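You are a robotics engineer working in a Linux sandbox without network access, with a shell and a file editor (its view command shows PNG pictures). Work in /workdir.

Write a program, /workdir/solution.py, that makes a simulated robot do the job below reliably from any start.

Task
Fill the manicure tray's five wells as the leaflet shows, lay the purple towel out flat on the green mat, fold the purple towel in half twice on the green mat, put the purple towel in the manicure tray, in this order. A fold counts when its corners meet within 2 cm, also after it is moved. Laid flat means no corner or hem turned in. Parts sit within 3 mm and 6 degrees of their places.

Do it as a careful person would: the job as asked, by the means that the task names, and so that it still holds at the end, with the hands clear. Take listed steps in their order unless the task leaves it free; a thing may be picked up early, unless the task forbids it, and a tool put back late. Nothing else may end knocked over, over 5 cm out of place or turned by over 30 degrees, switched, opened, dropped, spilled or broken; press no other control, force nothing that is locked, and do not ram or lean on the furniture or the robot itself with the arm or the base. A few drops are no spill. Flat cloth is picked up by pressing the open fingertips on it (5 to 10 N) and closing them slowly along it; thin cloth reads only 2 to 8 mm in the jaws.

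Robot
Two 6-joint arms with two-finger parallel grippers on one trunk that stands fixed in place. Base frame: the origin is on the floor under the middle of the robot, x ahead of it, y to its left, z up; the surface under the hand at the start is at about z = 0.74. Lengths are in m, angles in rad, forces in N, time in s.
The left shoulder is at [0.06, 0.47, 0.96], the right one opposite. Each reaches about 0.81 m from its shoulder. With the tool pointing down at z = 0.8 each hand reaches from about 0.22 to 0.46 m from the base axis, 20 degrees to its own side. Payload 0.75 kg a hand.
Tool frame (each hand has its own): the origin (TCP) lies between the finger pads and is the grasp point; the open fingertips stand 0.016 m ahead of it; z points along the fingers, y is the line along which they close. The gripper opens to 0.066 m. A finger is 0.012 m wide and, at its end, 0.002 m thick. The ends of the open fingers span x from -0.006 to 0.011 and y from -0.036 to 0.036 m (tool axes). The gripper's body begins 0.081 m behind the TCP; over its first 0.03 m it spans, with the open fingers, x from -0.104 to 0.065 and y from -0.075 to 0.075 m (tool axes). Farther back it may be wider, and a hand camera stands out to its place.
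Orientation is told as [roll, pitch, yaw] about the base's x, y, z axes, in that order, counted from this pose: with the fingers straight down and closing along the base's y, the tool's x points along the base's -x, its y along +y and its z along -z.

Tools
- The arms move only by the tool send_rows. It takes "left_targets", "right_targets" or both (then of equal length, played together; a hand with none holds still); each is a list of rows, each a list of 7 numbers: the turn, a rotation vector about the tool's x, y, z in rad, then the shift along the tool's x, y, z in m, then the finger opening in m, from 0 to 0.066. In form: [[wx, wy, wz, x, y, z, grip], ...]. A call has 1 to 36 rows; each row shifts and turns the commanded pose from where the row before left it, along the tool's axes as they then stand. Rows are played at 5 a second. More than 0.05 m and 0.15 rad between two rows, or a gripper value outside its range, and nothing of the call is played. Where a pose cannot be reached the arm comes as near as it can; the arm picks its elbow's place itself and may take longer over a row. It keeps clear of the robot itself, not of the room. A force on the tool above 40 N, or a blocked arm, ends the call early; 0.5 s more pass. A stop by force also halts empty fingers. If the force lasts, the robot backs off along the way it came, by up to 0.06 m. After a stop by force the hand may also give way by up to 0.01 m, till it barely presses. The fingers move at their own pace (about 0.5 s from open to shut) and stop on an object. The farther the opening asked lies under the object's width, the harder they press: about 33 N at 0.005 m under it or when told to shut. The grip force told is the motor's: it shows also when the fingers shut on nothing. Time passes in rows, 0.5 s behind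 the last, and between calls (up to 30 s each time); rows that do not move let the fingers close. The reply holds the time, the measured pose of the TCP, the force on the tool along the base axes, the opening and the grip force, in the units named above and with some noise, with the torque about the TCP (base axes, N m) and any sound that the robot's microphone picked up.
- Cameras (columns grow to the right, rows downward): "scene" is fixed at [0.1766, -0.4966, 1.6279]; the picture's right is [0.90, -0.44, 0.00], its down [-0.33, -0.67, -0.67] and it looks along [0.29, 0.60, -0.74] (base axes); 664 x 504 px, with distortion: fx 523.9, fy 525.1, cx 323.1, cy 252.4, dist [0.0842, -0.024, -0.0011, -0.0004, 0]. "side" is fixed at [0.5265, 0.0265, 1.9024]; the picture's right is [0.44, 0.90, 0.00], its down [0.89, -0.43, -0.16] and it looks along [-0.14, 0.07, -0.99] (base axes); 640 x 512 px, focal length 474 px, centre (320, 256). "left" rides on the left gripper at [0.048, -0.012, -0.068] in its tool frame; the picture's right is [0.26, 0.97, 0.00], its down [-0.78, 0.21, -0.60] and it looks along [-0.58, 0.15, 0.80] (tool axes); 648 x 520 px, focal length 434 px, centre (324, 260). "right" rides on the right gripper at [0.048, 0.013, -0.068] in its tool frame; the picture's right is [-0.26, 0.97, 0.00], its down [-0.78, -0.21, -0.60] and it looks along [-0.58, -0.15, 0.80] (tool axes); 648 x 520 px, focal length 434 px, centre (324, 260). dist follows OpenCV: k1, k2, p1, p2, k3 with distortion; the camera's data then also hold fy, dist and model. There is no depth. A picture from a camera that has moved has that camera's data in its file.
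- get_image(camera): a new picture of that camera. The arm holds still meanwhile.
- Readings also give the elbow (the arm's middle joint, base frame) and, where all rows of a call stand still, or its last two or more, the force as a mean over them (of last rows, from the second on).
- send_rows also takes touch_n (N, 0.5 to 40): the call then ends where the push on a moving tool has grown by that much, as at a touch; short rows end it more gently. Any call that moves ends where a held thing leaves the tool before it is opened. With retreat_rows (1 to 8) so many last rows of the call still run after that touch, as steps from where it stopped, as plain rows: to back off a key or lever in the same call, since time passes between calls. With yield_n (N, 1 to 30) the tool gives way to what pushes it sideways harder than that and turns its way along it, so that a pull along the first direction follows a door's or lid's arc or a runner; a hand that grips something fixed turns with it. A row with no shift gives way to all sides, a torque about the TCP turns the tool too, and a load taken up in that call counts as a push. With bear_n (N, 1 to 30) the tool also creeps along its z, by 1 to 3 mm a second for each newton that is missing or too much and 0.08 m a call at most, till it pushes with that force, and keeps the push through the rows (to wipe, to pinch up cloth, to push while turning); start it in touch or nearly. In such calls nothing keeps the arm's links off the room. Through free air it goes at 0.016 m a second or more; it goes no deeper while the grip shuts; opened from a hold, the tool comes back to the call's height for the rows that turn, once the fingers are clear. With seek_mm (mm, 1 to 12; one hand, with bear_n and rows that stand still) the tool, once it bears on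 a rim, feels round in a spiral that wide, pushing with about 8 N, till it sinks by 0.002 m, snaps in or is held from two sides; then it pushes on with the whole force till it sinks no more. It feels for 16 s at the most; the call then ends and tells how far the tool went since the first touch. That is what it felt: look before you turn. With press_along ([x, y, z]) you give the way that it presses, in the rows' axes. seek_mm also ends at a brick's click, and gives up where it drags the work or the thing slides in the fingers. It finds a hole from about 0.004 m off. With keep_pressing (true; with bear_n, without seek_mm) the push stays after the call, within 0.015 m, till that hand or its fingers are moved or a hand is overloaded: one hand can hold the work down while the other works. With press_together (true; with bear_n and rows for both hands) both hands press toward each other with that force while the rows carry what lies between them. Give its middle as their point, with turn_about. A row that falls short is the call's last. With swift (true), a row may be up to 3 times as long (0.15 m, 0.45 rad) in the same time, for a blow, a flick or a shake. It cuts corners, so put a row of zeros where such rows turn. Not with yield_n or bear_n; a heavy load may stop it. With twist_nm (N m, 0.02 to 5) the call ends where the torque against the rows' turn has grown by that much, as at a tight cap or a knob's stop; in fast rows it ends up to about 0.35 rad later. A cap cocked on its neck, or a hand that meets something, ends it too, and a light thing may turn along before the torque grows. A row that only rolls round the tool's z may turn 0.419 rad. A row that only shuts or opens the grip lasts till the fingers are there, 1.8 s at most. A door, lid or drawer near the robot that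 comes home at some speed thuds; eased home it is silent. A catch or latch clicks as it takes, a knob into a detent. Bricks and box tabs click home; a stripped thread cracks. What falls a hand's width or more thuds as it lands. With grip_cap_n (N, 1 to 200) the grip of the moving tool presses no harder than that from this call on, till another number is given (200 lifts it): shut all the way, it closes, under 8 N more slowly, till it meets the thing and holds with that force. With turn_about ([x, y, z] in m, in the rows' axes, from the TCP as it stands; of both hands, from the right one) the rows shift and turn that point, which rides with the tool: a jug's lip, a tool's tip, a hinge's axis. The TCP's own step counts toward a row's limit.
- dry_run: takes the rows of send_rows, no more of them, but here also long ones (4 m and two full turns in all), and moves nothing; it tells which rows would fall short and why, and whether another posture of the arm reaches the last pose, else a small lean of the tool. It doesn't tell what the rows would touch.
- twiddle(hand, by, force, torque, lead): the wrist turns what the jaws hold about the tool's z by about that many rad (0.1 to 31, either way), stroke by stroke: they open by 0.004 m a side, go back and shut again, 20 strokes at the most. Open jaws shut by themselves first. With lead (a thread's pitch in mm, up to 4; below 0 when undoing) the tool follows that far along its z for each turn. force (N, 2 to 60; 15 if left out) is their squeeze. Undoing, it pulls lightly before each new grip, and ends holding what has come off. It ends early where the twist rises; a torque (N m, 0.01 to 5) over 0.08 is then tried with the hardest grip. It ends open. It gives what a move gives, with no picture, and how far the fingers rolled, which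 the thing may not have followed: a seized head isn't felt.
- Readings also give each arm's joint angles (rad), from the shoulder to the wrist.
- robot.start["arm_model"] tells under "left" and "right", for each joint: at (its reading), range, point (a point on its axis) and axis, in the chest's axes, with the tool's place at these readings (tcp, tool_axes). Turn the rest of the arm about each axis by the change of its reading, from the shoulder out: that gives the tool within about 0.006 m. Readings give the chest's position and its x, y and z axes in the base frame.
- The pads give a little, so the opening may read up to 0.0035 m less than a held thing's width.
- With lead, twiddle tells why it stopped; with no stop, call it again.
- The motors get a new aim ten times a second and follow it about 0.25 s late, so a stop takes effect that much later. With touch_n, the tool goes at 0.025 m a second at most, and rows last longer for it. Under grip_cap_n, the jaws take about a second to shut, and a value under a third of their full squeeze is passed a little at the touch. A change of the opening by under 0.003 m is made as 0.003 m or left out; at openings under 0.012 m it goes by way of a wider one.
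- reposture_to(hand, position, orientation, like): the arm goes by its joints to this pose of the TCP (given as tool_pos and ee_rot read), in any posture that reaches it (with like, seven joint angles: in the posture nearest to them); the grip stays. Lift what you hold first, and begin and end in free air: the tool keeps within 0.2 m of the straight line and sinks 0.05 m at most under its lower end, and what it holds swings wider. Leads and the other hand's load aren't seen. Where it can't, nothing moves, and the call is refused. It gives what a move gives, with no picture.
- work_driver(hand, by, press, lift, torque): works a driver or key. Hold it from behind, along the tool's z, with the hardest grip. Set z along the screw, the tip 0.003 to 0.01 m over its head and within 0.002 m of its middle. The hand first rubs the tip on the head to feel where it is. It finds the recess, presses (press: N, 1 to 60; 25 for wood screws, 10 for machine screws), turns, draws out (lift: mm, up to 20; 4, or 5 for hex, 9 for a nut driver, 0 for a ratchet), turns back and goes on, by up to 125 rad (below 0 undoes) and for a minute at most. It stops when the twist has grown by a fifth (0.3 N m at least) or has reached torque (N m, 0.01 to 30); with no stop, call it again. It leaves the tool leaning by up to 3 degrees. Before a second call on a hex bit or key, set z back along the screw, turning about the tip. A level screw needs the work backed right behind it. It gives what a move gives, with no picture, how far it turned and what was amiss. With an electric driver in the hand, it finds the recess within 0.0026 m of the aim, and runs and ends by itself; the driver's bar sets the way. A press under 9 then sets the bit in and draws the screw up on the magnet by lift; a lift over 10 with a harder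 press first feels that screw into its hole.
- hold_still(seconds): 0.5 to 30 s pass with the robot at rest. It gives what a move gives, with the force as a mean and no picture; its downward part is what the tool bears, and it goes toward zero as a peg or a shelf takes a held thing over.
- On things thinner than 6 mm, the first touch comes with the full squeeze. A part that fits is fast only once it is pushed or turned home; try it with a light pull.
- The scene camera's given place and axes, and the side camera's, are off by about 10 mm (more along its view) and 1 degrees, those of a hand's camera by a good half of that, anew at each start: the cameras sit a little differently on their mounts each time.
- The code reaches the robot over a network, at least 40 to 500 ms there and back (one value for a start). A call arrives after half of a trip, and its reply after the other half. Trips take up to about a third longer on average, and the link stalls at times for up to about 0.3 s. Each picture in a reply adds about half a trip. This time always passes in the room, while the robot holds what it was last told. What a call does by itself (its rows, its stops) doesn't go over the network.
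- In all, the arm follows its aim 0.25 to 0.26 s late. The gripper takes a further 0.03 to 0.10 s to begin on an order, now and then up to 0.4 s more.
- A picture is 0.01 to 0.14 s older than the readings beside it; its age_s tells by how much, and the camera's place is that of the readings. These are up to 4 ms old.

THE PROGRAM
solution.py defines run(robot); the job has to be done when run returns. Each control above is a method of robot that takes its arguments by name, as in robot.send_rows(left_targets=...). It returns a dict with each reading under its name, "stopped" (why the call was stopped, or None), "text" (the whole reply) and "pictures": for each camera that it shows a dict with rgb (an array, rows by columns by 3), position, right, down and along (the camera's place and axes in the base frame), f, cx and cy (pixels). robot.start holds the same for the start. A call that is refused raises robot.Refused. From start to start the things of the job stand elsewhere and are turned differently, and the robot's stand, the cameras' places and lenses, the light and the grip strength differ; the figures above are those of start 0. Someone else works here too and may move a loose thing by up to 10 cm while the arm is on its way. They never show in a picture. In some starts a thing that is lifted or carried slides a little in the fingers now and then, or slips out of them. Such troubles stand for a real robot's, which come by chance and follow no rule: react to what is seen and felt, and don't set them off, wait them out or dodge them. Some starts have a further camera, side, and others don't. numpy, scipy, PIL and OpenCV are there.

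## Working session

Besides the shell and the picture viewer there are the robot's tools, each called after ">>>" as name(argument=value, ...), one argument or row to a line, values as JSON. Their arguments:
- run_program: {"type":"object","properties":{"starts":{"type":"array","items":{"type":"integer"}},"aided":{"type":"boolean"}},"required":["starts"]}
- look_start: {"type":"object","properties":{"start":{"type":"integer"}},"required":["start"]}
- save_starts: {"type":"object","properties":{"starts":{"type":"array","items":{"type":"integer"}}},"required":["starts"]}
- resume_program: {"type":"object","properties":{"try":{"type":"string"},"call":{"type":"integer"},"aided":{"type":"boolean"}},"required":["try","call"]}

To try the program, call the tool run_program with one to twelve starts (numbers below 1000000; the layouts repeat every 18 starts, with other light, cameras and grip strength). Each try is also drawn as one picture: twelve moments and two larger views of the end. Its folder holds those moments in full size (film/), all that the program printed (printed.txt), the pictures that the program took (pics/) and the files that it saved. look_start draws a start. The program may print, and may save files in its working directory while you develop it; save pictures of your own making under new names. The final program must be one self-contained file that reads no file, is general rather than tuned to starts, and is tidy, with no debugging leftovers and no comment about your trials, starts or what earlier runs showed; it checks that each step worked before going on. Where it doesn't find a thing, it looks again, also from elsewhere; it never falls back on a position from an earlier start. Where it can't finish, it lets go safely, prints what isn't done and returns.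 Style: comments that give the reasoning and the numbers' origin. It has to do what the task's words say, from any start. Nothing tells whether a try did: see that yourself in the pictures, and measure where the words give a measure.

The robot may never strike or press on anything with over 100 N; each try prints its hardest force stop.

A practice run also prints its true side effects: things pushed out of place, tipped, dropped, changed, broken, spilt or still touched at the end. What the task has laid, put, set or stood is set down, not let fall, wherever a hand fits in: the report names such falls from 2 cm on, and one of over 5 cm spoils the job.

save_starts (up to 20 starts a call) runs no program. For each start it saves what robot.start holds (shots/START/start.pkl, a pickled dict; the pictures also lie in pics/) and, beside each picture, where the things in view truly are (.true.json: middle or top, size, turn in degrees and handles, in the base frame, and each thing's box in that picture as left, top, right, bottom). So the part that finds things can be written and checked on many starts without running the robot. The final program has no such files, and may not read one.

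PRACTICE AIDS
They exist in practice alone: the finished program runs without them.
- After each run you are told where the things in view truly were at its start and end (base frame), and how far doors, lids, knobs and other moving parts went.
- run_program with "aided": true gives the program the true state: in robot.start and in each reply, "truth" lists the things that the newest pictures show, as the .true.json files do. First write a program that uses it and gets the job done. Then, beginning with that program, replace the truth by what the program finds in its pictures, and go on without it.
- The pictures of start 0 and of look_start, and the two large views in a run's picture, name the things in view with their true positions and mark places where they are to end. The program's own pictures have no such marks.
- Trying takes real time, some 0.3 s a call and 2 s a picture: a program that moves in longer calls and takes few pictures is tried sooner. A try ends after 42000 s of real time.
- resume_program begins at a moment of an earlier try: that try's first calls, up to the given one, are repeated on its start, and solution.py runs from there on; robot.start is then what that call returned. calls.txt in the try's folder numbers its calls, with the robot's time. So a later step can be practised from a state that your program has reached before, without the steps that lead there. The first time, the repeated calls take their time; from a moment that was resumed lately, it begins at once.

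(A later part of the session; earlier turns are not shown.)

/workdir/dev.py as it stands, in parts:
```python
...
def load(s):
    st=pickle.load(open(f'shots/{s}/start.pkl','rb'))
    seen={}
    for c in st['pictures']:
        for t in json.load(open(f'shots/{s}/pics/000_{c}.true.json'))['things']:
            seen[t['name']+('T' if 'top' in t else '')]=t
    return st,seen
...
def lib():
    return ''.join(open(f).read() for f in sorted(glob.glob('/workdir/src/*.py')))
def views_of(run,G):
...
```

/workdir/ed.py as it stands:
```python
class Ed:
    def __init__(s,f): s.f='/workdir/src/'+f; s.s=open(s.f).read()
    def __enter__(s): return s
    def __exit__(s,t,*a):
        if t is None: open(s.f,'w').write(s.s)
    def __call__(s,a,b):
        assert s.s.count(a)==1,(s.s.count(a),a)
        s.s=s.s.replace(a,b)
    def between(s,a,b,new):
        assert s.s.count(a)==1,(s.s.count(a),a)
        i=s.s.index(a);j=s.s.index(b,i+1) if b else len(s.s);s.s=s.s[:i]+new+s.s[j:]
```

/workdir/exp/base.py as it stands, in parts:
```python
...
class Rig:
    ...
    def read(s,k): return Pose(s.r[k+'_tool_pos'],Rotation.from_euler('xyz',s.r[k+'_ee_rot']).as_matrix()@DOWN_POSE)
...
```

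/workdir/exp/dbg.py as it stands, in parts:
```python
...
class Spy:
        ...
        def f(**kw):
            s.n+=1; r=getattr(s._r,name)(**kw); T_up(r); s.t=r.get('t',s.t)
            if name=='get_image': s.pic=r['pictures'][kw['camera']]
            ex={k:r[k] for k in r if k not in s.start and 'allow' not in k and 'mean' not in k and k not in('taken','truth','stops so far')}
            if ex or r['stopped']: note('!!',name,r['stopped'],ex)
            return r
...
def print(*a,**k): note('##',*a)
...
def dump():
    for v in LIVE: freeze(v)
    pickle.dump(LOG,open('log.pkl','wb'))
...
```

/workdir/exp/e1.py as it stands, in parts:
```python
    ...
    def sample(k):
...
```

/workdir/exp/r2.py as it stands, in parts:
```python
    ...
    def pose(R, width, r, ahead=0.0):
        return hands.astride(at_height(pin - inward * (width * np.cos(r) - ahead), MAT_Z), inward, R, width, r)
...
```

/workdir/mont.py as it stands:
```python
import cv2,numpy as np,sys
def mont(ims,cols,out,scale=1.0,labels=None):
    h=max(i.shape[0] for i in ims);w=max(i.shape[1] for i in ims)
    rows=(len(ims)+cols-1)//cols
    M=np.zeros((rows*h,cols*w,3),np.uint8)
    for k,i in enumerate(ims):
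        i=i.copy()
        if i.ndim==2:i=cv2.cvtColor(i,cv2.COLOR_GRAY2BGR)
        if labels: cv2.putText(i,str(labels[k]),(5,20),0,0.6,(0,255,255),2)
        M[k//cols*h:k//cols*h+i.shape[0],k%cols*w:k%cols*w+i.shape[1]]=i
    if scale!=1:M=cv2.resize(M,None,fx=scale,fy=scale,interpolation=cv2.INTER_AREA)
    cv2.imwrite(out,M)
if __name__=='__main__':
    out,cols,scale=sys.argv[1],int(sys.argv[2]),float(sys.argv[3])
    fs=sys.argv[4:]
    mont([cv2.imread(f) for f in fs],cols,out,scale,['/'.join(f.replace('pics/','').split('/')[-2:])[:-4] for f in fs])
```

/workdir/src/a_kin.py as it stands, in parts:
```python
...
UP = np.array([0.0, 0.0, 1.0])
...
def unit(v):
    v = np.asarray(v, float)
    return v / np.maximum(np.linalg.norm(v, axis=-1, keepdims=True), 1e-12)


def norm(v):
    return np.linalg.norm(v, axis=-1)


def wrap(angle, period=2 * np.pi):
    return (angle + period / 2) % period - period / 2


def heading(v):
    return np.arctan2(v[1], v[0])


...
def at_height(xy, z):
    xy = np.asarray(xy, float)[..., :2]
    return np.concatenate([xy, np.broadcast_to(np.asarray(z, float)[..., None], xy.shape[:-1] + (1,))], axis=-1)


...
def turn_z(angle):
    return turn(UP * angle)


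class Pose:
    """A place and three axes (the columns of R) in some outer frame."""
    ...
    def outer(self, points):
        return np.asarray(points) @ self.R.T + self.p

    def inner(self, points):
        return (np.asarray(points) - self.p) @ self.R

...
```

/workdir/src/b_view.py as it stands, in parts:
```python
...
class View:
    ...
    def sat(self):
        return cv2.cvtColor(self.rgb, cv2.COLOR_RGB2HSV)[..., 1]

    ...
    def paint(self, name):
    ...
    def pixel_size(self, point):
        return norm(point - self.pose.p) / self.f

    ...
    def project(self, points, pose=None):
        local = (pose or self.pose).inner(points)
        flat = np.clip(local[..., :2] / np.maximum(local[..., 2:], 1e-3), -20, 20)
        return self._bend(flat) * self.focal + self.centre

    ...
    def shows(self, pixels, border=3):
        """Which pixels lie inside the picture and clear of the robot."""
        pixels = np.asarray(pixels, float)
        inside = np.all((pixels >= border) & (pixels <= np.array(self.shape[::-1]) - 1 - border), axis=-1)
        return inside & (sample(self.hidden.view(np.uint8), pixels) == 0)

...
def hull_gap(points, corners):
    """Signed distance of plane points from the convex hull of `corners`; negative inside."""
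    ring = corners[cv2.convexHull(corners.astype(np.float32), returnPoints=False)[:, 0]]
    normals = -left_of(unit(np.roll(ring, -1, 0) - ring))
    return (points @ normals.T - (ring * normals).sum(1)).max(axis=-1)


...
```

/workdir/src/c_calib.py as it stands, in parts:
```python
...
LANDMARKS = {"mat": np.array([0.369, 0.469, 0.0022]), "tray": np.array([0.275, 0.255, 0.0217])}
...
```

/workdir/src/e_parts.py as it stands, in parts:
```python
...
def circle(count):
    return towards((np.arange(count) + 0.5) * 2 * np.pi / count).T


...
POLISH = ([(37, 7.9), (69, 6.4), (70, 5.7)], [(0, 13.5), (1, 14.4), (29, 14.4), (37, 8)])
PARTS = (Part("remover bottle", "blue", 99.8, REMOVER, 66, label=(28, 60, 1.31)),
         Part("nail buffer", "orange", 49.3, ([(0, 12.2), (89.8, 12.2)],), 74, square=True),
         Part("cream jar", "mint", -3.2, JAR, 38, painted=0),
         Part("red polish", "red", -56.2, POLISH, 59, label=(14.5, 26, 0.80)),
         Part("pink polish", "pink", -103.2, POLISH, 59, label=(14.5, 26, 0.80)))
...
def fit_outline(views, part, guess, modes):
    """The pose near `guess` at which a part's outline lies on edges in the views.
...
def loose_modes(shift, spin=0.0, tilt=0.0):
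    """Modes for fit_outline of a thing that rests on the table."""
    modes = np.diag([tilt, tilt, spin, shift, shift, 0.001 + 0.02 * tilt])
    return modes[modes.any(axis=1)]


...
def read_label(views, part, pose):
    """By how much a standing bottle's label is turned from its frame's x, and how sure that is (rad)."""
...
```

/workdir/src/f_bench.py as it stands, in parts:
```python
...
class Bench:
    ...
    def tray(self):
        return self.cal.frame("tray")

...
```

```bash
cd /workdir && cat > exp/lab1.py <<'E'
from dev import *
exec(lib())
ims=[]
for run,a,b in (('075_start37',96,100),('075_start49',105,109),('075_start37',108,112)):
    V=views_of(run,globals())
    for i in range(a,b):
        v=V[i]; f=V.log[a]['fit']; pose=Pose(f[1],f[2]); part=PARTS[f[0]]
        c=v.project(pose.outer(UP*.025)[None])[0].astype(int); h=70
        im=cv2.getRectSubPix(v.bgr,(2*h,2*h),tuple(map(float,c)))
        ims.append(cv2.resize(im,(350,350),interpolation=cv2.INTER_CUBIC))
        r=v.tray.inner(v.pose.p)-v.tray.inner(pose.p); print(run,i,v.camera,'bearing from label %.0f'%np.degrees(wrap(heading(r)-np.pi)),'elev %.0f'%np.degrees(np.arcsin(unit(r)[2])),'%.2f'%norm(r))
cv2.imwrite('v/m.png',np.vstack([np.hstack(ims[i:i+4]) for i in (0,4,8)]))
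E
python3 - < exp/lab1.py
```

```text
075_start37 96 left bearing from label 122 elev 60 0.23
075_start37 97 left bearing from label 59 elev 57 0.23
075_start37 98 left bearing from label -124 elev 57 0.23
075_start37 99 left bearing from label -58 elev 59 0.22
075_start49 105 left bearing from label 110 elev 64 0.22
075_start49 106 left bearing from label 49 elev 61 0.22
075_start49 107 left bearing from label -133 elev 60 0.22
075_start49 108 left bearing from label -72 elev 63 0.22
075_start37 108 left bearing from label 123 elev 60 0.23
075_start37 109 left bearing from label 59 elev 57 0.23
075_start37 110 left bearing from label -123 elev 58 0.23
075_start37 111 left bearing from label -57 elev 59 0.22
```

View /workdir/v/m.png

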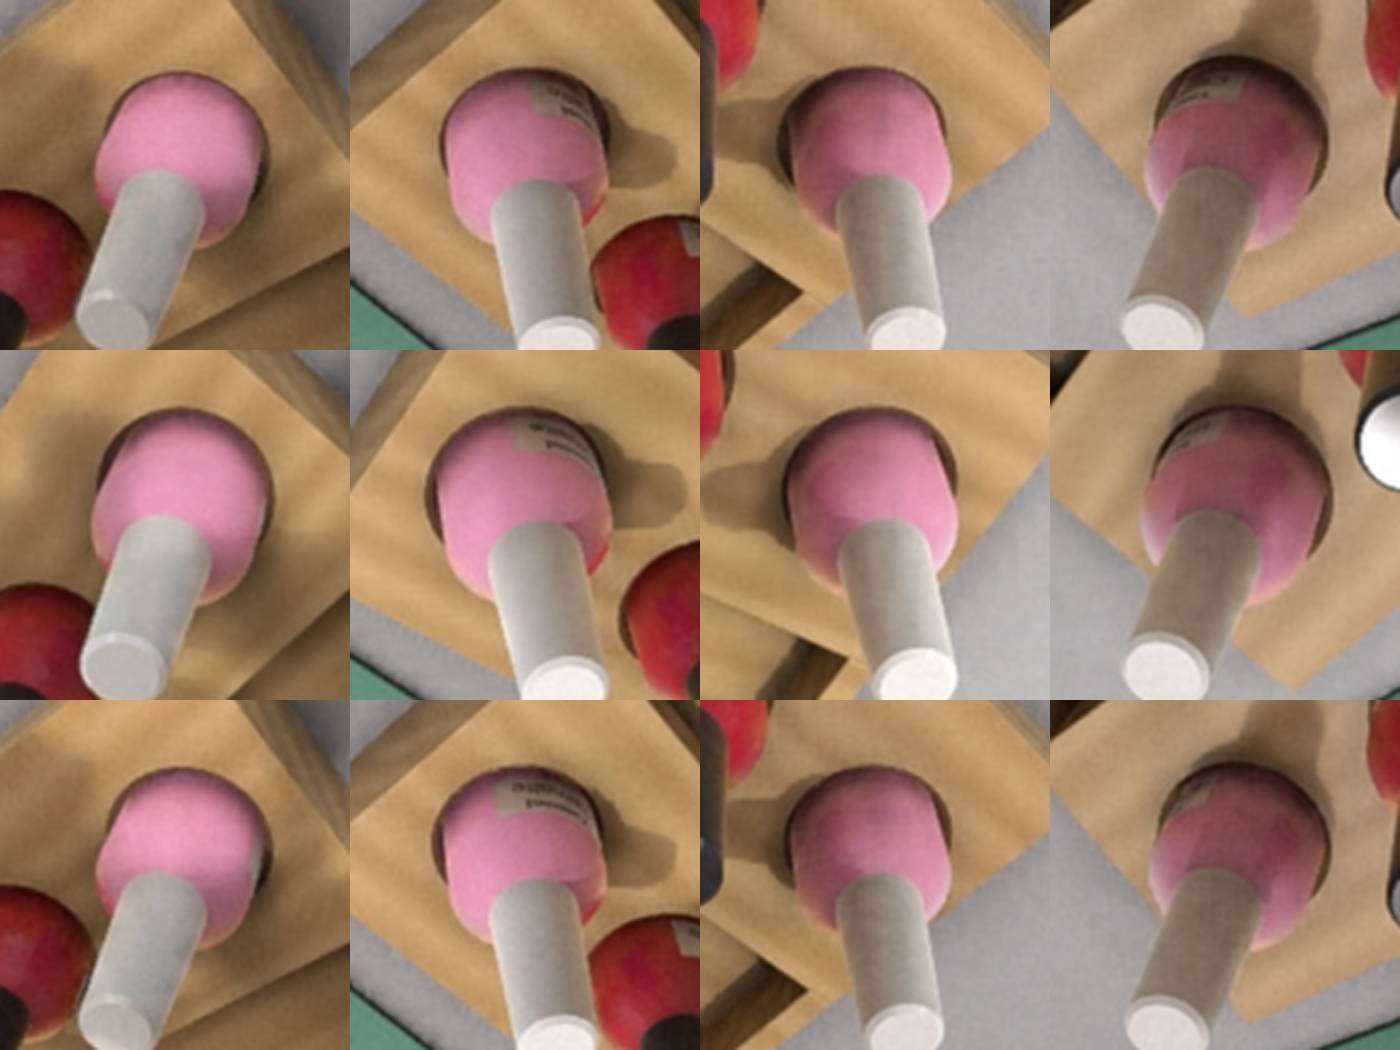

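```bash
cd /workdir && cat > exp/lab2.py <<'E'
from dev import *
import re
exec(lib())
from multiprocessing import Pool
NM=['remover bottle','nail buffer block','cuticle cream jar','red polish bottle','pink polish bottle']
def one(run):
    out=[]
    try:
        N=open(f'runs/{run}/notes.txt').read()
        if 'locate' not in N: return out
        V=views_of(run,globals())
    except Exception: return out
    for m in re.finditer(r'v(\d+)\] locate (remover|red|pink).*tilt 0/0',N):
      try:
        e=int(m[1]);k={'remover':0,'red':3,'pink':4}[m[2]];part=PARTS[k];a=e-1
        while 'fit' not in V.log[a]: a-=1
        f=V.log[a]['fit'];a-=1
        T=V.log[e-1]['truth'];x=V.log[e-1]['x'];yaw=np.radians(T[NM[k]]['yaw']-90)+x[V.log[e-1]['slot']['mat']][2]
        pose=Pose(f[1],turn_z(yaw));views=[V[i] for i in range(a,e)]
        low,high,half=part.label;ring=circle(240)
        heights=np.r_[low+np.array([0.1,0.5,0.9])*(high-low),high+0.002,low-0.003]
        well=np.all(np.abs(views[0].tray.inner(pose.p))<LANDMARKS["tray"]*[0.5,0.5,0.7])
        if well: heights=heights[:-1]
        D=[]
        for view in views:
            own,support=fit_outline([view],part,pose,loose_modes(0.001))
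            pixels=view.project(own.outer([at_height(ring*part.radius,z) for z in heights]))
            facing=ring@unit(own.inner(view.pose.p)-UP*high)[:2]
            D.append(dict(facing=facing,ok=view.shows(pixels).all(axis=0)&(support>.45),paint=sample(view.paint(part.paint).view(np.uint8),pixels),sat=sample(view.sat,pixels),rgb=sample(view.rgb,pixels),ps=view.pixel_size(pose.p)))
        out.append((run,a,k,well,D))
      except Exception as x: pass
    return out
R=sum(Pool(6).map(one,sorted(os.listdir('runs')),1),[]);pickle.dump(R,open('v/lab.pkl','wb'));print(len(R))
E
time python3 - < exp/lab2.py
```

```text
132
real	0m6.956s
user	0m11.237s
sys	0m0.989s
```

```bash
cd /workdir && cat > exp/lab3.py <<'E'
from dev import *
exec(lib())
R=pickle.load(open('v/lab.pkl','rb'));ring=circle(240);angles=heading(ring.T)
def old(d): return 1-d['sat'][:3].mean(0)/(.6*d['sat'][3:].mean(0)+1e-3)
def tint(d):
    c=np.log(d['rgb']+.02);c=c-c.mean(-1,keepdims=True);return c[:3].mean(0),c[3:].mean(0)
def dist(th):
    def f(d):
        c,p=tint(d);return (norm(c-p)/norm(p)-th)/(1-th)
    return f
def mix(th,k):
    def f(d):
        c,p=tint(d);u=unit(p);al=(c*u).sum(-1);return 1-(al-k*norm(c-al[:,None]*u))/(th*norm(p)+1e-3)
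    return f
for name,f in dict(old=old,d4=dist(.4),d5=dist(.5),m65=mix(.6,.5),m51=mix(.5,1),m55=mix(.5,.5),m41=mix(.4,1)).items():
    E=[]
    for run,a,k,well,D in R:
        votes=0
        for d in D:
            clear=(d['facing']>.33)&d['ok']&(d['paint'][3:].min(0)>.5)
            votes=votes+clear*np.clip(2*f(d),-1,1)*(d['facing']*.001/d['ps'])**2
        scores=(np.abs(wrap(angles[:,None]-angles))<PARTS[k].label[2])@votes
        pl=scores>scores.max()-.5;mid=heading(ring[pl].mean(0));E.append((k,well,np.degrees(mid),np.abs(wrap(angles[pl]-mid)).max()))
    E=np.array(E);s=E[:,3]<.06
    print(name,'sure',s.sum(),*['| %d: rms %.1f max %.0f >4: %d'%(k,np.sqrt((e**2).mean()),abs(e).max(),(abs(e)>4).sum()) for k in (0,3,4) for e in [E[s&(E[:,0]==k),2]]])
    if name=='d5': print([(R[i][0],R[i][1],*np.round(E[i,:3])) for i in np.flatnonzero(abs(E[:,2])>3.5)])
E
python3 - < exp/lab3.py | sed 's/np.float64//g'
```

```text
old sure 124 | 0: rms 1.9 max 7 >4: 1 | 3: rms 1.1 max 2 >4: 0 | 4: rms 20.9 max 80 >4: 11
d4 sure 129 | 0: rms 7.8 max 44 >4: 3 | 3: rms 21.2 max 110 >4: 1 | 4: rms 1.4 max 3 >4: 0
d5 sure 128 | 0: rms 1.7 max 5 >4: 1 | 3: rms 0.9 max 2 >4: 0 | 4: rms 2.4 max 5 >4: 4
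[('075_start37', 80, (4.0), (0.0), (-4.0)), ('075_start37', 96, (4.0), (1.0), (-4.0)), ('075_start37', 120, (4.0), (1.0), (-4.0)), ('075_start37', 154, (4.0), (1.0), (-4.0)), ('075_start43', 80, (4.0), (0.0), (5.0)), ('075_start43', 221, (0.0), (1.0), (35.0)), ('075_start44', 258, (0.0), (1.0), (5.0)), ('075_start45', 84, (4.0), (1.0), (4.0)), ('075_start47', 87, (4.0), (0.0), (5.0)), ('075_start49', 26, (0.0), (0.0), (5.0)), ('075_start49', 87, (4.0), (0.0), (4.0)), ('075_start49', 105, (4.0), (1.0), (-4.0)), ('075_start49', 117, (4.0), (1.0), (-4.0)), ('075_start49', 139, (4.0), (1.0), (-4.0)), ('075_start49', 151, (4.0), (1.0), (-4.0)), ('075_start49', 173, (4.0), (1.0), (-4.0)), ('075_start49', 185, (4.0), (1.0), (-4.0))]
m65 sure 129 | 0: rms 7.8 max 44 >4: 3 | 3: rms 21.4 max 111 >4: 1 | 4: rms 1.3 max 3 >4: 0
m51 sure 128 | 0: rms 2.0 max 7 >4: 1 | 3: rms 0.8 max 2 >4: 0 | 4: rms 1.3 max 3 >4: 0
m55 sure 128 | 0: rms 1.8 max 6 >4: 1 | 3: rms 0.8 max 2 >4: 0 | 4: rms 2.1 max 5 >4: 3
m41 sure 128 | 0: rms 1.7 max 4 >4: 2 | 3: rms 0.9 max 2 >4: 0 | 4: rms 2.2 max 7 >4: 3
```

```bash
cd /workdir && cat > exp/lab4.py <<'E'
exec(open('exp/lab3.py').read().split('for name,f in')[0])
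def rd(f,k,D,show=0):
    votes=0
    for d in D:
        clear=(d['facing']>.33)&d['ok']&(d['paint'][3:].min(0)>.5)
        v=np.clip(2*f(d),-1,1);votes=votes+clear*v*(d['facing']*.001/d['ps'])**2
        if show: print('   ',''.join(' ' if not c else '#+.-'[(x<.5)+(x<0)*1+(x<-.5)*1] for c,x in zip(np.roll(clear,120)[::2],np.roll(v,120)[::2])))
    scores=(np.abs(wrap(angles[:,None]-angles))<PARTS[k].label[2])@votes
    pl=scores>scores.max()-.5;mid=heading(ring[pl].mean(0));return np.degrees(mid),np.abs(wrap(angles[pl]-mid)).max(),scores.max()
for run,a,k,well,D in R:
    r=rd(mix(.6,.5),k,D);q=rd(mix(.5,1),k,D)
    if abs(r[0])>4 or abs(q[0])>3.5 or q[1]>.06:
        print(run,a,k,well,np.round(r,2),np.round(q,2));rd(mix(.5,1),k,D,1)
for k in (0,3,4): print(k,np.sort([round(rd(mix(.5,1),k,r[4])[2]) for r in R if r[2]==k]))
E
python3 - < exp/lab4.py
```

```text
007_start3 42 0 True [3.7500e+00 3.0000e-02 2.5856e+02] [3.7500e+00 3.0000e-02 2.5814e+02]
                                                       ###################################.----                             
                                             ##############################################                                 
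008_start12 128 3 True [-1.11e+02  4.00e-02  4.42e+01] [-89.66   1.58  40.44]
                            ---------------------#################                                                          
                 #########################+.-----############                                                               
075_start43 221 0 True [4.3500e+01 4.0000e-02 1.4711e+02] [ 35.34   0.6  145.91]
                                                                   ######################+-----###### ###                   
                                                     #####################################                                  
075_start44 36 0 True [4.500e+00 1.000e-02 2.663e+02] [3.0000e+00 1.0000e-02 2.6566e+02]
                                                       ###################################+-------                          
                                               ############################################..                               
075_start44 258 0 True [2.1750e+01 8.0000e-02 3.3269e+02] [6.7500e+00 3.0000e-02 3.2949e+02]
                                                      #####################################+...+                            
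                                               ############################################+.                               
                                                                 #########################+..++                             
075_start46 68 3 False [-3.    0.43 29.16] [-3.    0.43 29.16]
    -------------                                                                                               ------------
                                                                                                ---------------------       
                          -----------                                                                                       
                                                        ##############                                                      
075_start47 36 0 True [4.5000e+00 1.0000e-02 1.8163e+02] [3.7500e+00 3.0000e-02 1.8108e+02]
                                                   ########################################..--                             
                                                              # ##########################----------                        
075_start49 26 0 False [5.25 0.6  0.  ] [5.25 0.6  0.  ]
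    --------------------------                                                                               ---------------
    --------------------                                                                              ----------------------
                                                                                                                            
0 [  0   2   8   9   9  12  27  32  34  38  40  48  52  53  54  58  65  65
  82  82  95 114 114 125 128 136 146 155 181 228 241 258 264 266 329]
3 [  6  10  17  18  19  20  23  25  29  38  40  40  43  47  49  61  62  72
  88  89  90  93  93  93 101 102 113 116]
4 [ -2   2   2   3   6  16  16  18  18  18  19  25  27  29  33  37  37  37
  39  40  40  41  41  41  42  45  46  47  48  59  63  66  67  69  69  69
  71  71  71  71  71  71  71  72  72  72  72  72  72  72  73  73  73  73
  75  76  77  79  79  81  82  82  84  87  89  92 101 109 112]
```

```bash
cd /workdir && sed -i "s/for run,a,b in .*/for run,a,b in (('008_start12',128,130),('075_start43',221,223),('075_start44',258,261),('075_start44',36,37)):/; s/for i in (0,4,8)/for i in (0,4)/; s/UP\*.025/UP*part.height*.42/; s/h=70/h=int(1100*part.height)/" exp/lab1.py && python3 - < exp/lab1.py; grep "locate remover" runs/075_start43/notes.txt runs/075_start44/notes.txt | cut -c1-150
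```

```text
008_start12 128 left bearing from label -52 elev 57 0.26
008_start12 129 left bearing from label -75 elev 43 0.26
075_start43 221 left bearing from label 63 elev 61 0.24
075_start43 222 left bearing from label 28 elev 52 0.23
075_start44 258 left bearing from label 34 elev 49 0.24
075_start44 259 left bearing from label 15 elev 34 0.23
075_start44 260 left bearing from label 45 elev 68 0.24
075_start44 36 left bearing from label 34 elev 51 0.25
runs/075_start43/notes.txt:[35 48s v28] locate remover bottle [317.5 380.  739.3] [0.98] err [ 0.8  0.4 -0.2] yaw 4 tilt 0/0
runs/075_start43/notes.txt:[67 96s v38] locate remover bottle [661.7 541.6 747.5] [0.99] err [-0.1 -0.5 -0. ] yaw 0 tilt 0/0
runs/075_start43/notes.txt:[832 1497s v223] locate remover bottle [660.8 542.3 747.5] [0.97] err [ 0.3 -0.3 -0. ] yaw 1 tilt 0/0
runs/075_start44/notes.txt:[35 50s v28] locate remover bottle [400.  482.  739.3] [0.99] err [-0.  -0.3 -0.2] yaw 1 tilt 0/0
runs/075_start44/notes.txt:[67 99s v38] locate remover bottle [741.1 613.4 747.5] [0.9] err [-1.   0.6 -0. ] yaw 3 tilt 0/0
runs/075_start44/notes.txt:[970 1899s v261] locate remover bottle [738.4 613.5 748.2] [0.95] err [0.1 0.7 0.7] yaw 5 tilt 0/0
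```

View /workdir/v/m.png

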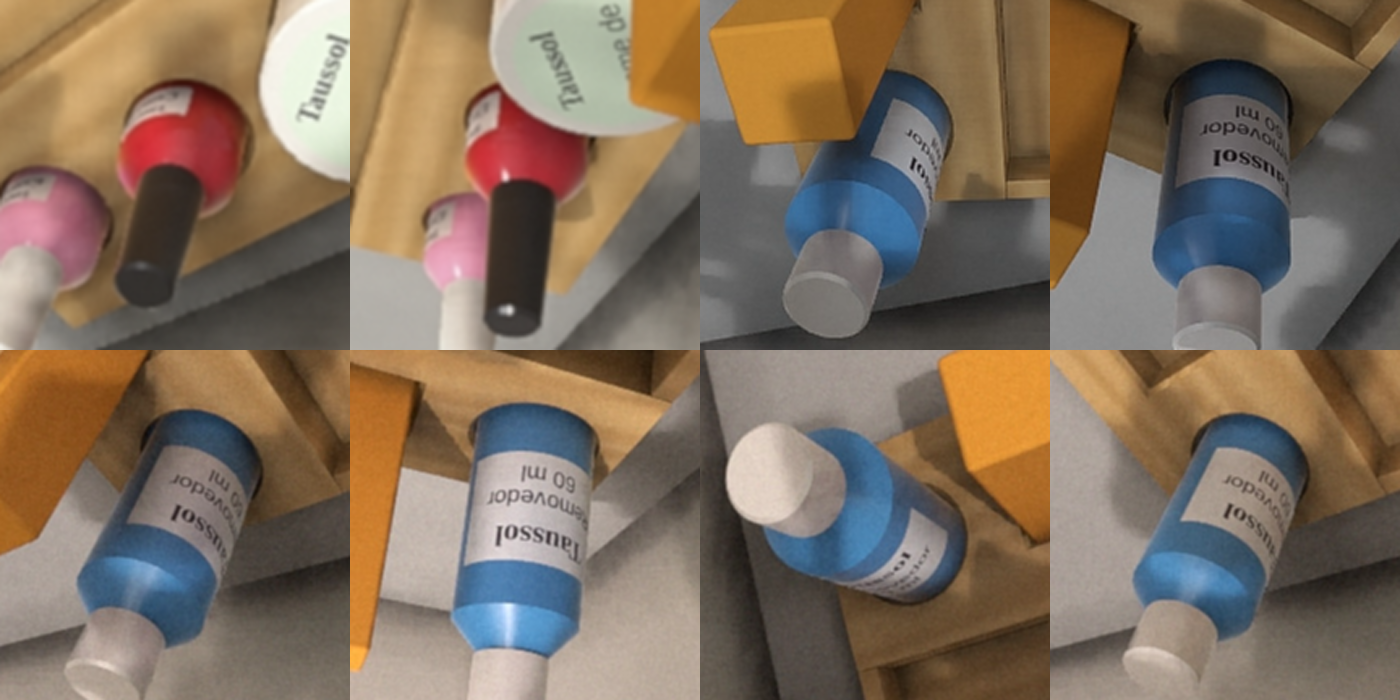

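```bash
cd /workdir && python3 - <<'E'
s=open('exp/lab2.py').read()
s=s.replace("[0.1,0.5,0.9]","[0.2,0.5,0.8]").replace("            D.append(dict(facing=facing,ok=view.shows(pixels).all(axis=0)&(support>.45)","""            free=True
            for o,n in zip(PARTS,NM):
                w=view.tray@o.well
                if well and o is not part and norm((np.array(T[n]['centre'])-w.p)[:2])<.04 and norm((w.p-view.pose.p)[:2])<norm((pose.p-view.pose.p)[:2]): free=free&(hull_gap(pixels[0],view.project(w.outer(o.skin)))>3)
            D.append(dict(free=free,facing=facing,ok=view.shows(pixels).all(axis=0)&(support>.45)""")
open('exp/lab2.py','w').write(s)
E
python3 - < exp/lab2.py; cat > exp/lab3.py <<'E'
from dev import *
exec(lib())
R=pickle.load(open('v/lab.pkl','rb'));ring=circle(240);angles=heading(ring.T)
def mix(th,k,red):
    def f(d):
        c=np.log(d['rgb']+.02);c=c-c.mean(-1,keepdims=True);c,p=c[:3],c[3:].mean(0);u=unit(p);al=(c*u).sum(-1)
        if k is None: return red((norm(c-p)/norm(p)-th)/(1-th),axis=0)
        return red(1-(al-k*norm(c-al[...,None]*u))/(th*norm(p)+1e-3),axis=0)
    return f
for free in (0,1):
 for red in (np.min,np.median):
  for th,kk in ((.35,None),(.4,None),(.45,None),(.5,1),(.6,.5)):
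    f=mix(th,kk,red);E=[]
    for run,a,k,well,D in R:
        votes=0
        for d in D:
            clear=(d['facing']>.33)&d['ok']&(d['paint'][3:].min(0)>.5)&(d['free'] if free else True)
            votes=votes+clear*np.clip(2*f(d),-1,1)*(d['facing']*.001/d['ps'])**2
        scores=(np.abs(wrap(angles[:,None]-angles))<PARTS[k].label[2])@votes
        pl=scores>scores.max()-.5;mid=heading(ring[pl].mean(0));E.append((k,well,np.degrees(mid),np.abs(wrap(angles[pl]-mid)).max()))
    E=np.array(E);s=E[:,3]<.06
    print(free,red.__name__,th,kk,'sure',s.sum(),*['| %d: rms %.1f max %.0f >4: %d'%(k,np.sqrt((e**2).mean()),abs(e).max(),(abs(e)>4).sum()) for k in (0,3,4) for e in [E[s&(E[:,0]==k),2]]])
E
python3 - < exp/lab3.py
```

```text
132
0 min 0.35 None sure 130 | 0: rms 2.1 max 5 >4: 2 | 3: rms 1.2 max 3 >4: 0 | 4: rms 0.9 max 3 >4: 0
0 min 0.4 None sure 130 | 0: rms 1.8 max 4 >4: 1 | 3: rms 1.1 max 2 >4: 0 | 4: rms 1.2 max 3 >4: 0
0 min 0.45 None sure 130 | 0: rms 1.6 max 4 >4: 1 | 3: rms 0.9 max 2 >4: 0 | 4: rms 1.5 max 4 >4: 0
0 min 0.5 1 sure 130 | 0: rms 1.5 max 4 >4: 0 | 3: rms 0.8 max 2 >4: 0 | 4: rms 1.2 max 3 >4: 0
0 min 0.6 0.5 sure 130 | 0: rms 1.9 max 4 >4: 2 | 3: rms 1.1 max 2 >4: 0 | 4: rms 1.2 max 3 >4: 0
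0 median 0.35 None sure 127 | 0: rms 7.9 max 44 >4: 5 | 3: rms 1.4 max 3 >4: 0 | 4: rms 0.7 max 2 >4: 0
0 median 0.4 None sure 127 | 0: rms 7.8 max 44 >4: 4 | 3: rms 1.2 max 3 >4: 0 | 4: rms 0.9 max 3 >4: 0
0 median 0.45 None sure 128 | 0: rms 1.8 max 4 >4: 0 | 3: rms 21.1 max 110 >4: 1 | 4: rms 1.2 max 3 >4: 0
0 median 0.5 1 sure 128 | 0: rms 1.6 max 4 >4: 0 | 3: rms 21.1 max 110 >4: 1 | 4: rms 0.9 max 2 >4: 0
0 median 0.6 0.5 sure 129 | 0: rms 7.9 max 44 >4: 4 | 3: rms 21.1 max 110 >4: 1 | 4: rms 0.9 max 2 >4: 0
1 min 0.35 None sure 130 | 0: rms 2.1 max 5 >4: 2 | 3: rms 1.2 max 3 >4: 0 | 4: rms 0.9 max 3 >4: 0
1 min 0.4 None sure 130 | 0: rms 1.8 max 4 >4: 1 | 3: rms 1.1 max 2 >4: 0 | 4: rms 1.2 max 3 >4: 0
1 min 0.45 None sure 130 | 0: rms 1.6 max 4 >4: 1 | 3: rms 0.9 max 2 >4: 0 | 4: rms 1.5 max 4 >4: 0
1 min 0.5 1 sure 130 | 0: rms 1.5 max 4 >4: 0 | 3: rms 0.8 max 2 >4: 0 | 4: rms 1.2 max 3 >4: 0
1 min 0.6 0.5 sure 130 | 0: rms 1.9 max 4 >4: 2 | 3: rms 1.1 max 2 >4: 0 | 4: rms 1.2 max 3 >4: 0
1 median 0.35 None sure 129 | 0: rms 2.3 max 5 >4: 4 | 3: rms 1.4 max 3 >4: 0 | 4: rms 0.7 max 2 >4: 0
1 median 0.4 None sure 129 | 0: rms 1.9 max 4 >4: 3 | 3: rms 1.2 max 3 >4: 0 | 4: rms 0.9 max 3 >4: 0
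1 median 0.45 None sure 129 | 0: rms 1.7 max 4 >4: 0 | 3: rms 1.1 max 3 >4: 0 | 4: rms 1.2 max 3 >4: 0
1 median 0.5 1 sure 129 | 0: rms 1.6 max 4 >4: 0 | 3: rms 0.9 max 2 >4: 0 | 4: rms 0.9 max 2 >4: 0
1 median 0.6 0.5 sure 129 | 0: rms 2.1 max 5 >4: 3 | 3: rms 1.3 max 3 >4: 0 | 4: rms 0.9 max 2 >4: 0
```

```bash
cd /workdir && cat > exp/lab5.py <<'E'
exec(open('exp/lab3.py').read().split('for free in')[0])
f=mix(.5,1,np.min)
for k0,hs in ((0,(1.31,1.32,1.33,1.34,1.35)),(3,(.79,.8,.81,.82)),(4,(.78,.79,.8,.81))):
  for h in hs:
    E=[]
    for run,a,k,well,D in R:
        if k!=k0: continue
        votes=0
        for d in D:
            clear=(d['facing']>.33)&d['ok']&(d['paint'][3:].min(0)>.5)
            votes=votes+clear*np.clip(2*f(d),-1,1)*(d['facing']*.001/d['ps'])**2
        scores=(np.abs(wrap(angles[:,None]-angles))<h)@votes
        pl=scores>scores.max()-.5;mid=heading(ring[pl].mean(0));E.append((np.degrees(mid),np.abs(wrap(angles[pl]-mid)).max()))
    E=np.array(E);e=E[E[:,1]<.06,0];print(k0,h,len(e),'mean %.1f rms %.1f max %.1f'%(e.mean(),np.sqrt((e**2).mean()),abs(e).max()))
E
python3 - < exp/lab5.py
```

```text
0 1.31 34 mean 0.5 rms 1.5 max 3.7
0 1.32 34 mean 0.5 rms 1.5 max 3.7
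0 1.33 34 mean 0.5 rms 1.5 max 3.7
0 1.34 34 mean -0.2 rms 1.8 max 4.5
0 1.35 34 mean -0.2 rms 1.8 max 4.5
3 0.79 27 mean 0.1 rms 0.8 max 1.5
3 0.8 27 mean 0.1 rms 0.8 max 1.5
3 0.81 27 mean 0.1 rms 0.8 max 1.5
3 0.82 27 mean 0.2 rms 1.1 max 1.5
4 0.78 69 mean 0.1 rms 0.6 max 1.5
4 0.79 69 mean 0.0 rms 1.2 max 3.0
4 0.8 69 mean 0.0 rms 1.2 max 3.0
4 0.81 69 mean 0.0 rms 1.2 max 3.0
```

```bash
cd /workdir && python3 - <<'E'
from ed import Ed
with Ed('e_parts.py') as r:
    r("label=(28, 60, 1.31)","label=(28, 60, 1.325)")
    r('-56.2, POLISH, 59, label=(14.5, 26, 0.80)','-56.2, POLISH, 59, label=(14.5, 26, 0.79)')
    r('-103.2, POLISH, 59, label=(14.5, 26, 0.80)','-103.2, POLISH, 59, label=(14.5, 26, 0.78)')
    r("ring = circle(240)","ring = circle(720)")
    r("np.array([0.1, 0.5, 0.9])","np.array([0.2, 0.5, 0.8])")
    r("""        sat = sample(view.sat, pixels)
        paleness = 1 - sat[:3].mean(axis=0) / (0.6 * sat[3:].mean(axis=0) + 1e-3)
""","""        tints = np.log(sample(view.rgb, pixels) + 0.02)
        tints -= tints.mean(axis=-1, keepdims=True)
        paint = tints[3:].mean(axis=0)
        alike = (tints[:3] * unit(paint)).sum(axis=-1)
        # In the shade the label takes on the wood's tint, so any tint but the paint's speaks for it.
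        alike -= norm(tints[:3] - alike[..., None] * unit(paint))
        paleness = 1 - alike.max(axis=0) / (0.5 * norm(paint) + 1e-3)   # a neighbour may hide the lower rows
""")
    r("scores.max() - 0.5\n","scores.max() - 1.5\n")
E
cat > exp/lab6.py <<'E'
s=open('exp/lab2.py').read()
a=s.index("        low,high,half");b=s.index("      except Exception as x")
exec(s[:a]+"        out.append((k,*read_label(views,part,pose)))\n"+s[b:].split(';pickle')[0])
E=np.array(R);s=E[:,2]<.06;print(len(E),s.sum(),*['| %d: rms %.1f max %.1f'%(k,np.sqrt((e**2).mean()),abs(e).max()) for k in (0,3,4) for e in [np.degrees(E[s&(E[:,0]==k),1])]])
E
python3 - < exp/lab6.py; grep -n "red\|##" runs/075_start48/notes.txt | cut -c1-160; grep -A12 "locate red" runs/075_start48/notes.txt | head -24 | cut -c1-200
```

```text
132 130 | 0: rms 1.6 max 4.0 | 3: rms 1.0 max 2.3 | 4: rms 0.7 max 2.2
38:[173 342s v71] locate red polish [311.5 181.6 738.9] [0.94] err [ 0.   0.6 -1.1] yaw -1 tilt 0/0
47:[206 412s v81] locate red polish [692.8 619.3 747.2] [0.9] err [-0.6  0.1 -0.8] yaw -0 tilt 0/0
121:[406 855s v131] ## towel: its corners cannot be made out
195:[612 1321s v176] RESULT      measured 24.7
196:[612 1321s v176] ## towel: its corners do not meet
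259:[771 1683s v211] RESULT      measured 38.5
260:[771 1683s v211] ## towel: its corners do not meet
330:[961 2106s v252] RESULT      measured 22.5
343:[989 2173s v257] ## towel: it does not lie neatly folded
344:[989 2173s v257] ## Not done: laying out, folding and putting away the towel (the towel could not be folded neatly and put in the tray).
[173 342s v71] locate red polish [311.5 181.6 738.9] [0.94] err [ 0.   0.6 -1.1] yaw -1 tilt 0/0
[173 342s v71] plan left lean -0.55 [693.6 619.2 748. ]
[176 351s v72] expect [0.94] miss [ 3.5  6.3  2.8 -1.2  2.6 -4.3]
[181 356s v73] expect [0.94] miss [ 2.4 -1.2  2.  -0.5  0.2  0.7]
[183 362s v73] plan left lean -0.55 [693.6 619.2 748. ]
[190 377s v75] hold [0.54] w 14.0 [-23.3  -0.6  48.6] miss [-0.8  2.4 -1.7 -1.3  0.7  0.8] err [-0.7  0.7 -0.1] yaw -1 tilt 0/0
[193 380s v77] hold [0.78] w 14.0 [-23.5  -0.7  48.4] miss [ 3.2 -5.7  4.6 -0.1  2.6  1. ] err [-0.6  0.6 -0. ] yaw -2 tilt 0/1
[198 390s v79] hold [0.88] w 14.0 [-24.4  -0.2  48.9] miss [-2.9  1.2  2.  -0.4 -0.6 -3.7] err [ 0.2  0.9 -1.1] yaw 0 tilt 1/1
[198 390s v79] release miss [-2.9  1.2  2.  -0.4 -0.6 -3.7] tray [ 643.2  513.4 1634.8]
[206 412s v81] locate red polish [692.8 619.3 747.2] [0.9] err [-0.6  0.1 -0.8] yaw -0 tilt 0/0
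[210 420s v83] locate pink polish [ 422.8 -259.3  738.7] [0.89] err [ 0.2 -0.4 -1.3] yaw -2 tilt 0/0
[210 420s v83] plan right lean -0.55 [380.  80. 743.]
[213 429s v84] expect [0.89] miss [-11.6  -6.6   0.5  -0.3  -4.2   0.6]
[218 435s v85] expect [0.89] miss [-0.5  3.1  2.3 -0.7  0.2  0.5]
[220 440s v85] plan right lean -0.55 [380.  80. 743.]
[226 454s v87] hold [0.94] w 14.3 [-22.8  -0.1  51.5] miss [ 0.8  3.8 -3.5 -0.2 -0.6 -0.2] err [ 0.2  0.1 -1.9] yaw -2 tilt 0/0
[228 459s v87] release miss [-4.2  4.6 -1.6 -0.6 -0.8 -2.3] tray [ 643.8  513.3 1636.8]
[238 485s v90] locate pink polish [380.5  80.6 742. ] [0.99] err [-0.  -0.5 -1. ] yaw -0 tilt 0/0
[238 485s v90] plan left lean 0.7 [740.1 622.6 748. ]
[241 490s v91] expect [0.99] miss [-9.3 -0.6  1.4 -1.2  2.4 -0.1]
[246 496s v92] expect [0.99] miss [ 9.6  0.8  6.2 -0.3  0.8 -2.8]
[248 501s v92] plan left lean 0.7 [740.1 622.6 748. ]
```

```bash
cd /workdir && python3 - <<'E'
import pickle
L=pickle.load(open('runs/075_start48/log.pkl','rb'));last=None
for i,e in enumerate(L):
    t=e['truth'].get('red polish bottle');tr=e['truth']['manicure tray']
    s=(t['centre'],t['tilt'],t['yaw'],tr['centre'],tr['yaw']) if t else None
    if i>76 and s!=last: print(i,e['n'],s)
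    last=s
E
sed -n 55,66p runs/075_start48/notes.txt | cut -c1-180;  sed -n 330,344p runs/075_start48/notes.txt | cut -c1-150; ls runs/075_start48
```

```text
77 197 ([0.693, 0.62, 0.783], 1, 3.0, [0.643, 0.513, 0.751], 94.0)
79 204 ([0.693, 0.62, 0.783], 0, 3.0, [0.643, 0.513, 0.751], 94.0)
96 262 ([0.691, 0.62, 0.783], 0, 3.0, [0.642, 0.513, 0.751], 94.0)
98 269 ([0.686, 0.618, 0.785], 10, 2.0, [0.642, 0.513, 0.751], 94.0)
[238 485s v90] locate pink polish [380.5  80.6 742. ] [0.99] err [-0.  -0.5 -1. ] yaw -0 tilt 0/0
[238 485s v90] plan left lean 0.7 [740.1 622.6 748. ]
[241 490s v91] expect [0.99] miss [-9.3 -0.6  1.4 -1.2  2.4 -0.1]
[246 496s v92] expect [0.99] miss [ 9.6  0.8  6.2 -0.3  0.8 -2.8]
[248 501s v92] plan left lean 0.7 [740.1 622.6 748. ]
[255 516s v94] hold [0.81] w 13.7 [39.   0.2 49.6] miss [ 6.   2.4  6.9 -1.   3.7 -0.5] err [-0.8 -0.6 -2.2] yaw -1 tilt 0/0
[258 519s v96] hold [0.8] w 13.7 [39.8  0.3 49.6] miss [ 2.   0.3 -2.3 -0.4  1.2  0.2] err [-1.3 -1.1 -1.7] yaw -0 tilt 0/0
[263 529s v98] hold [0.93] w 13.7 [38.2  0.4 50.4] miss [-8.4 -4.9 -2.1  0.5 -0.8 -1.7] err [ 0.5  0.5 -2.8] yaw 2 tilt 1/3
[263 529s v98] release miss [-8.4 -4.9 -2.1  0.5 -0.8 -1.7] tray [ 642.2  513.2 1640.8]
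[271 548s v100] locate pink polish [737.4 622.4 748.4] [1.0] err [-0.1  0.3  0.4] yaw 2 tilt 0/0
[274 551s v102]    open l w65.8 nip[693 555 160] miss[0 5 2] r w66.1 nip[ 329 -367  252] miss[-2 -4  2] 
[280 565s v104] footprint 0.0210 496,-214:70 675,-363:95 558,-166:96 502,-269:105 616,-380:137 600,-178:138 634,-252:147 | 511,-200,3 570,-327,3 682,-361,3 551,-203,33 open 0.2 top
[961 2106s v252] RESULT      measured 22.5
[968 2123s v252]    down l w62.7 nip[366 -34   9] miss[ -2   1 -11] 
[969 2128s v252]    shut l w10.9 nip[380 -19   9] miss[  3  13 -14] 
[970 2130s v252]    up l w10.6 nip[378   2  24] miss[ 4 -6 26] 
[971 2132s v252]    w 10.4
[975 2142s v253]    w 10.4
[976 2144s v253]    w 10.4
[977 2150s v253]    w 10.1
[979 2153s v253]    laid l w10.1 nip[371  20  22] miss[-2 -1 -1] 
[980 2155s v253]    open l w28.0 nip[370  21  22] miss[-2 -1 -1] 
[986 2168s v255] footprint 0.0278 334,159:101 475,175:106 354,-19:108 489,8:108 457,-21:113 | 351,-13,6 350,-8,31 350,-15,27 352,-22,10 open 0.25 top 
[989 2173s v257] footprint 0.0276 336,161:99 473,177:106 489,10:108 354,-17:110 455,-21:112 | 351,-13,6 350,-8,31 350,-15,27 352,-22,10 open 0.25 top 
[989 2173s v257] oblong [140.7 184.6 148.6 186.5] gap [-8.8 13.3]
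[989 2173s v257] ## towel: it does not lie neatly folded
[989 2173s v257] ## Not done: laying out, folding and putting away the towel (the towel could not be folded neatly and put in the tray).
calls.txt
ckpt_280.pkl
ckpt_323.pkl
ckpt_344.pkl
ckpt_367.pkl
ckpt_400.pkl
ckpt_413.pkl
ckpt_532.pkl
ckpt_553.pkl
ckpt_573.pkl
ckpt_606.pkl
ckpt_619.pkl
ckpt_689.pkl
ckpt_709.pkl
ckpt_732.pkl
ckpt_765.pkl
ckpt_778.pkl
ckpt_872.pkl
ckpt_898.pkl
ckpt_918.pkl
ckpt_955.pkl
film
film.png
log.pkl
notes.txt
pics
printed.txt
solution.py
```

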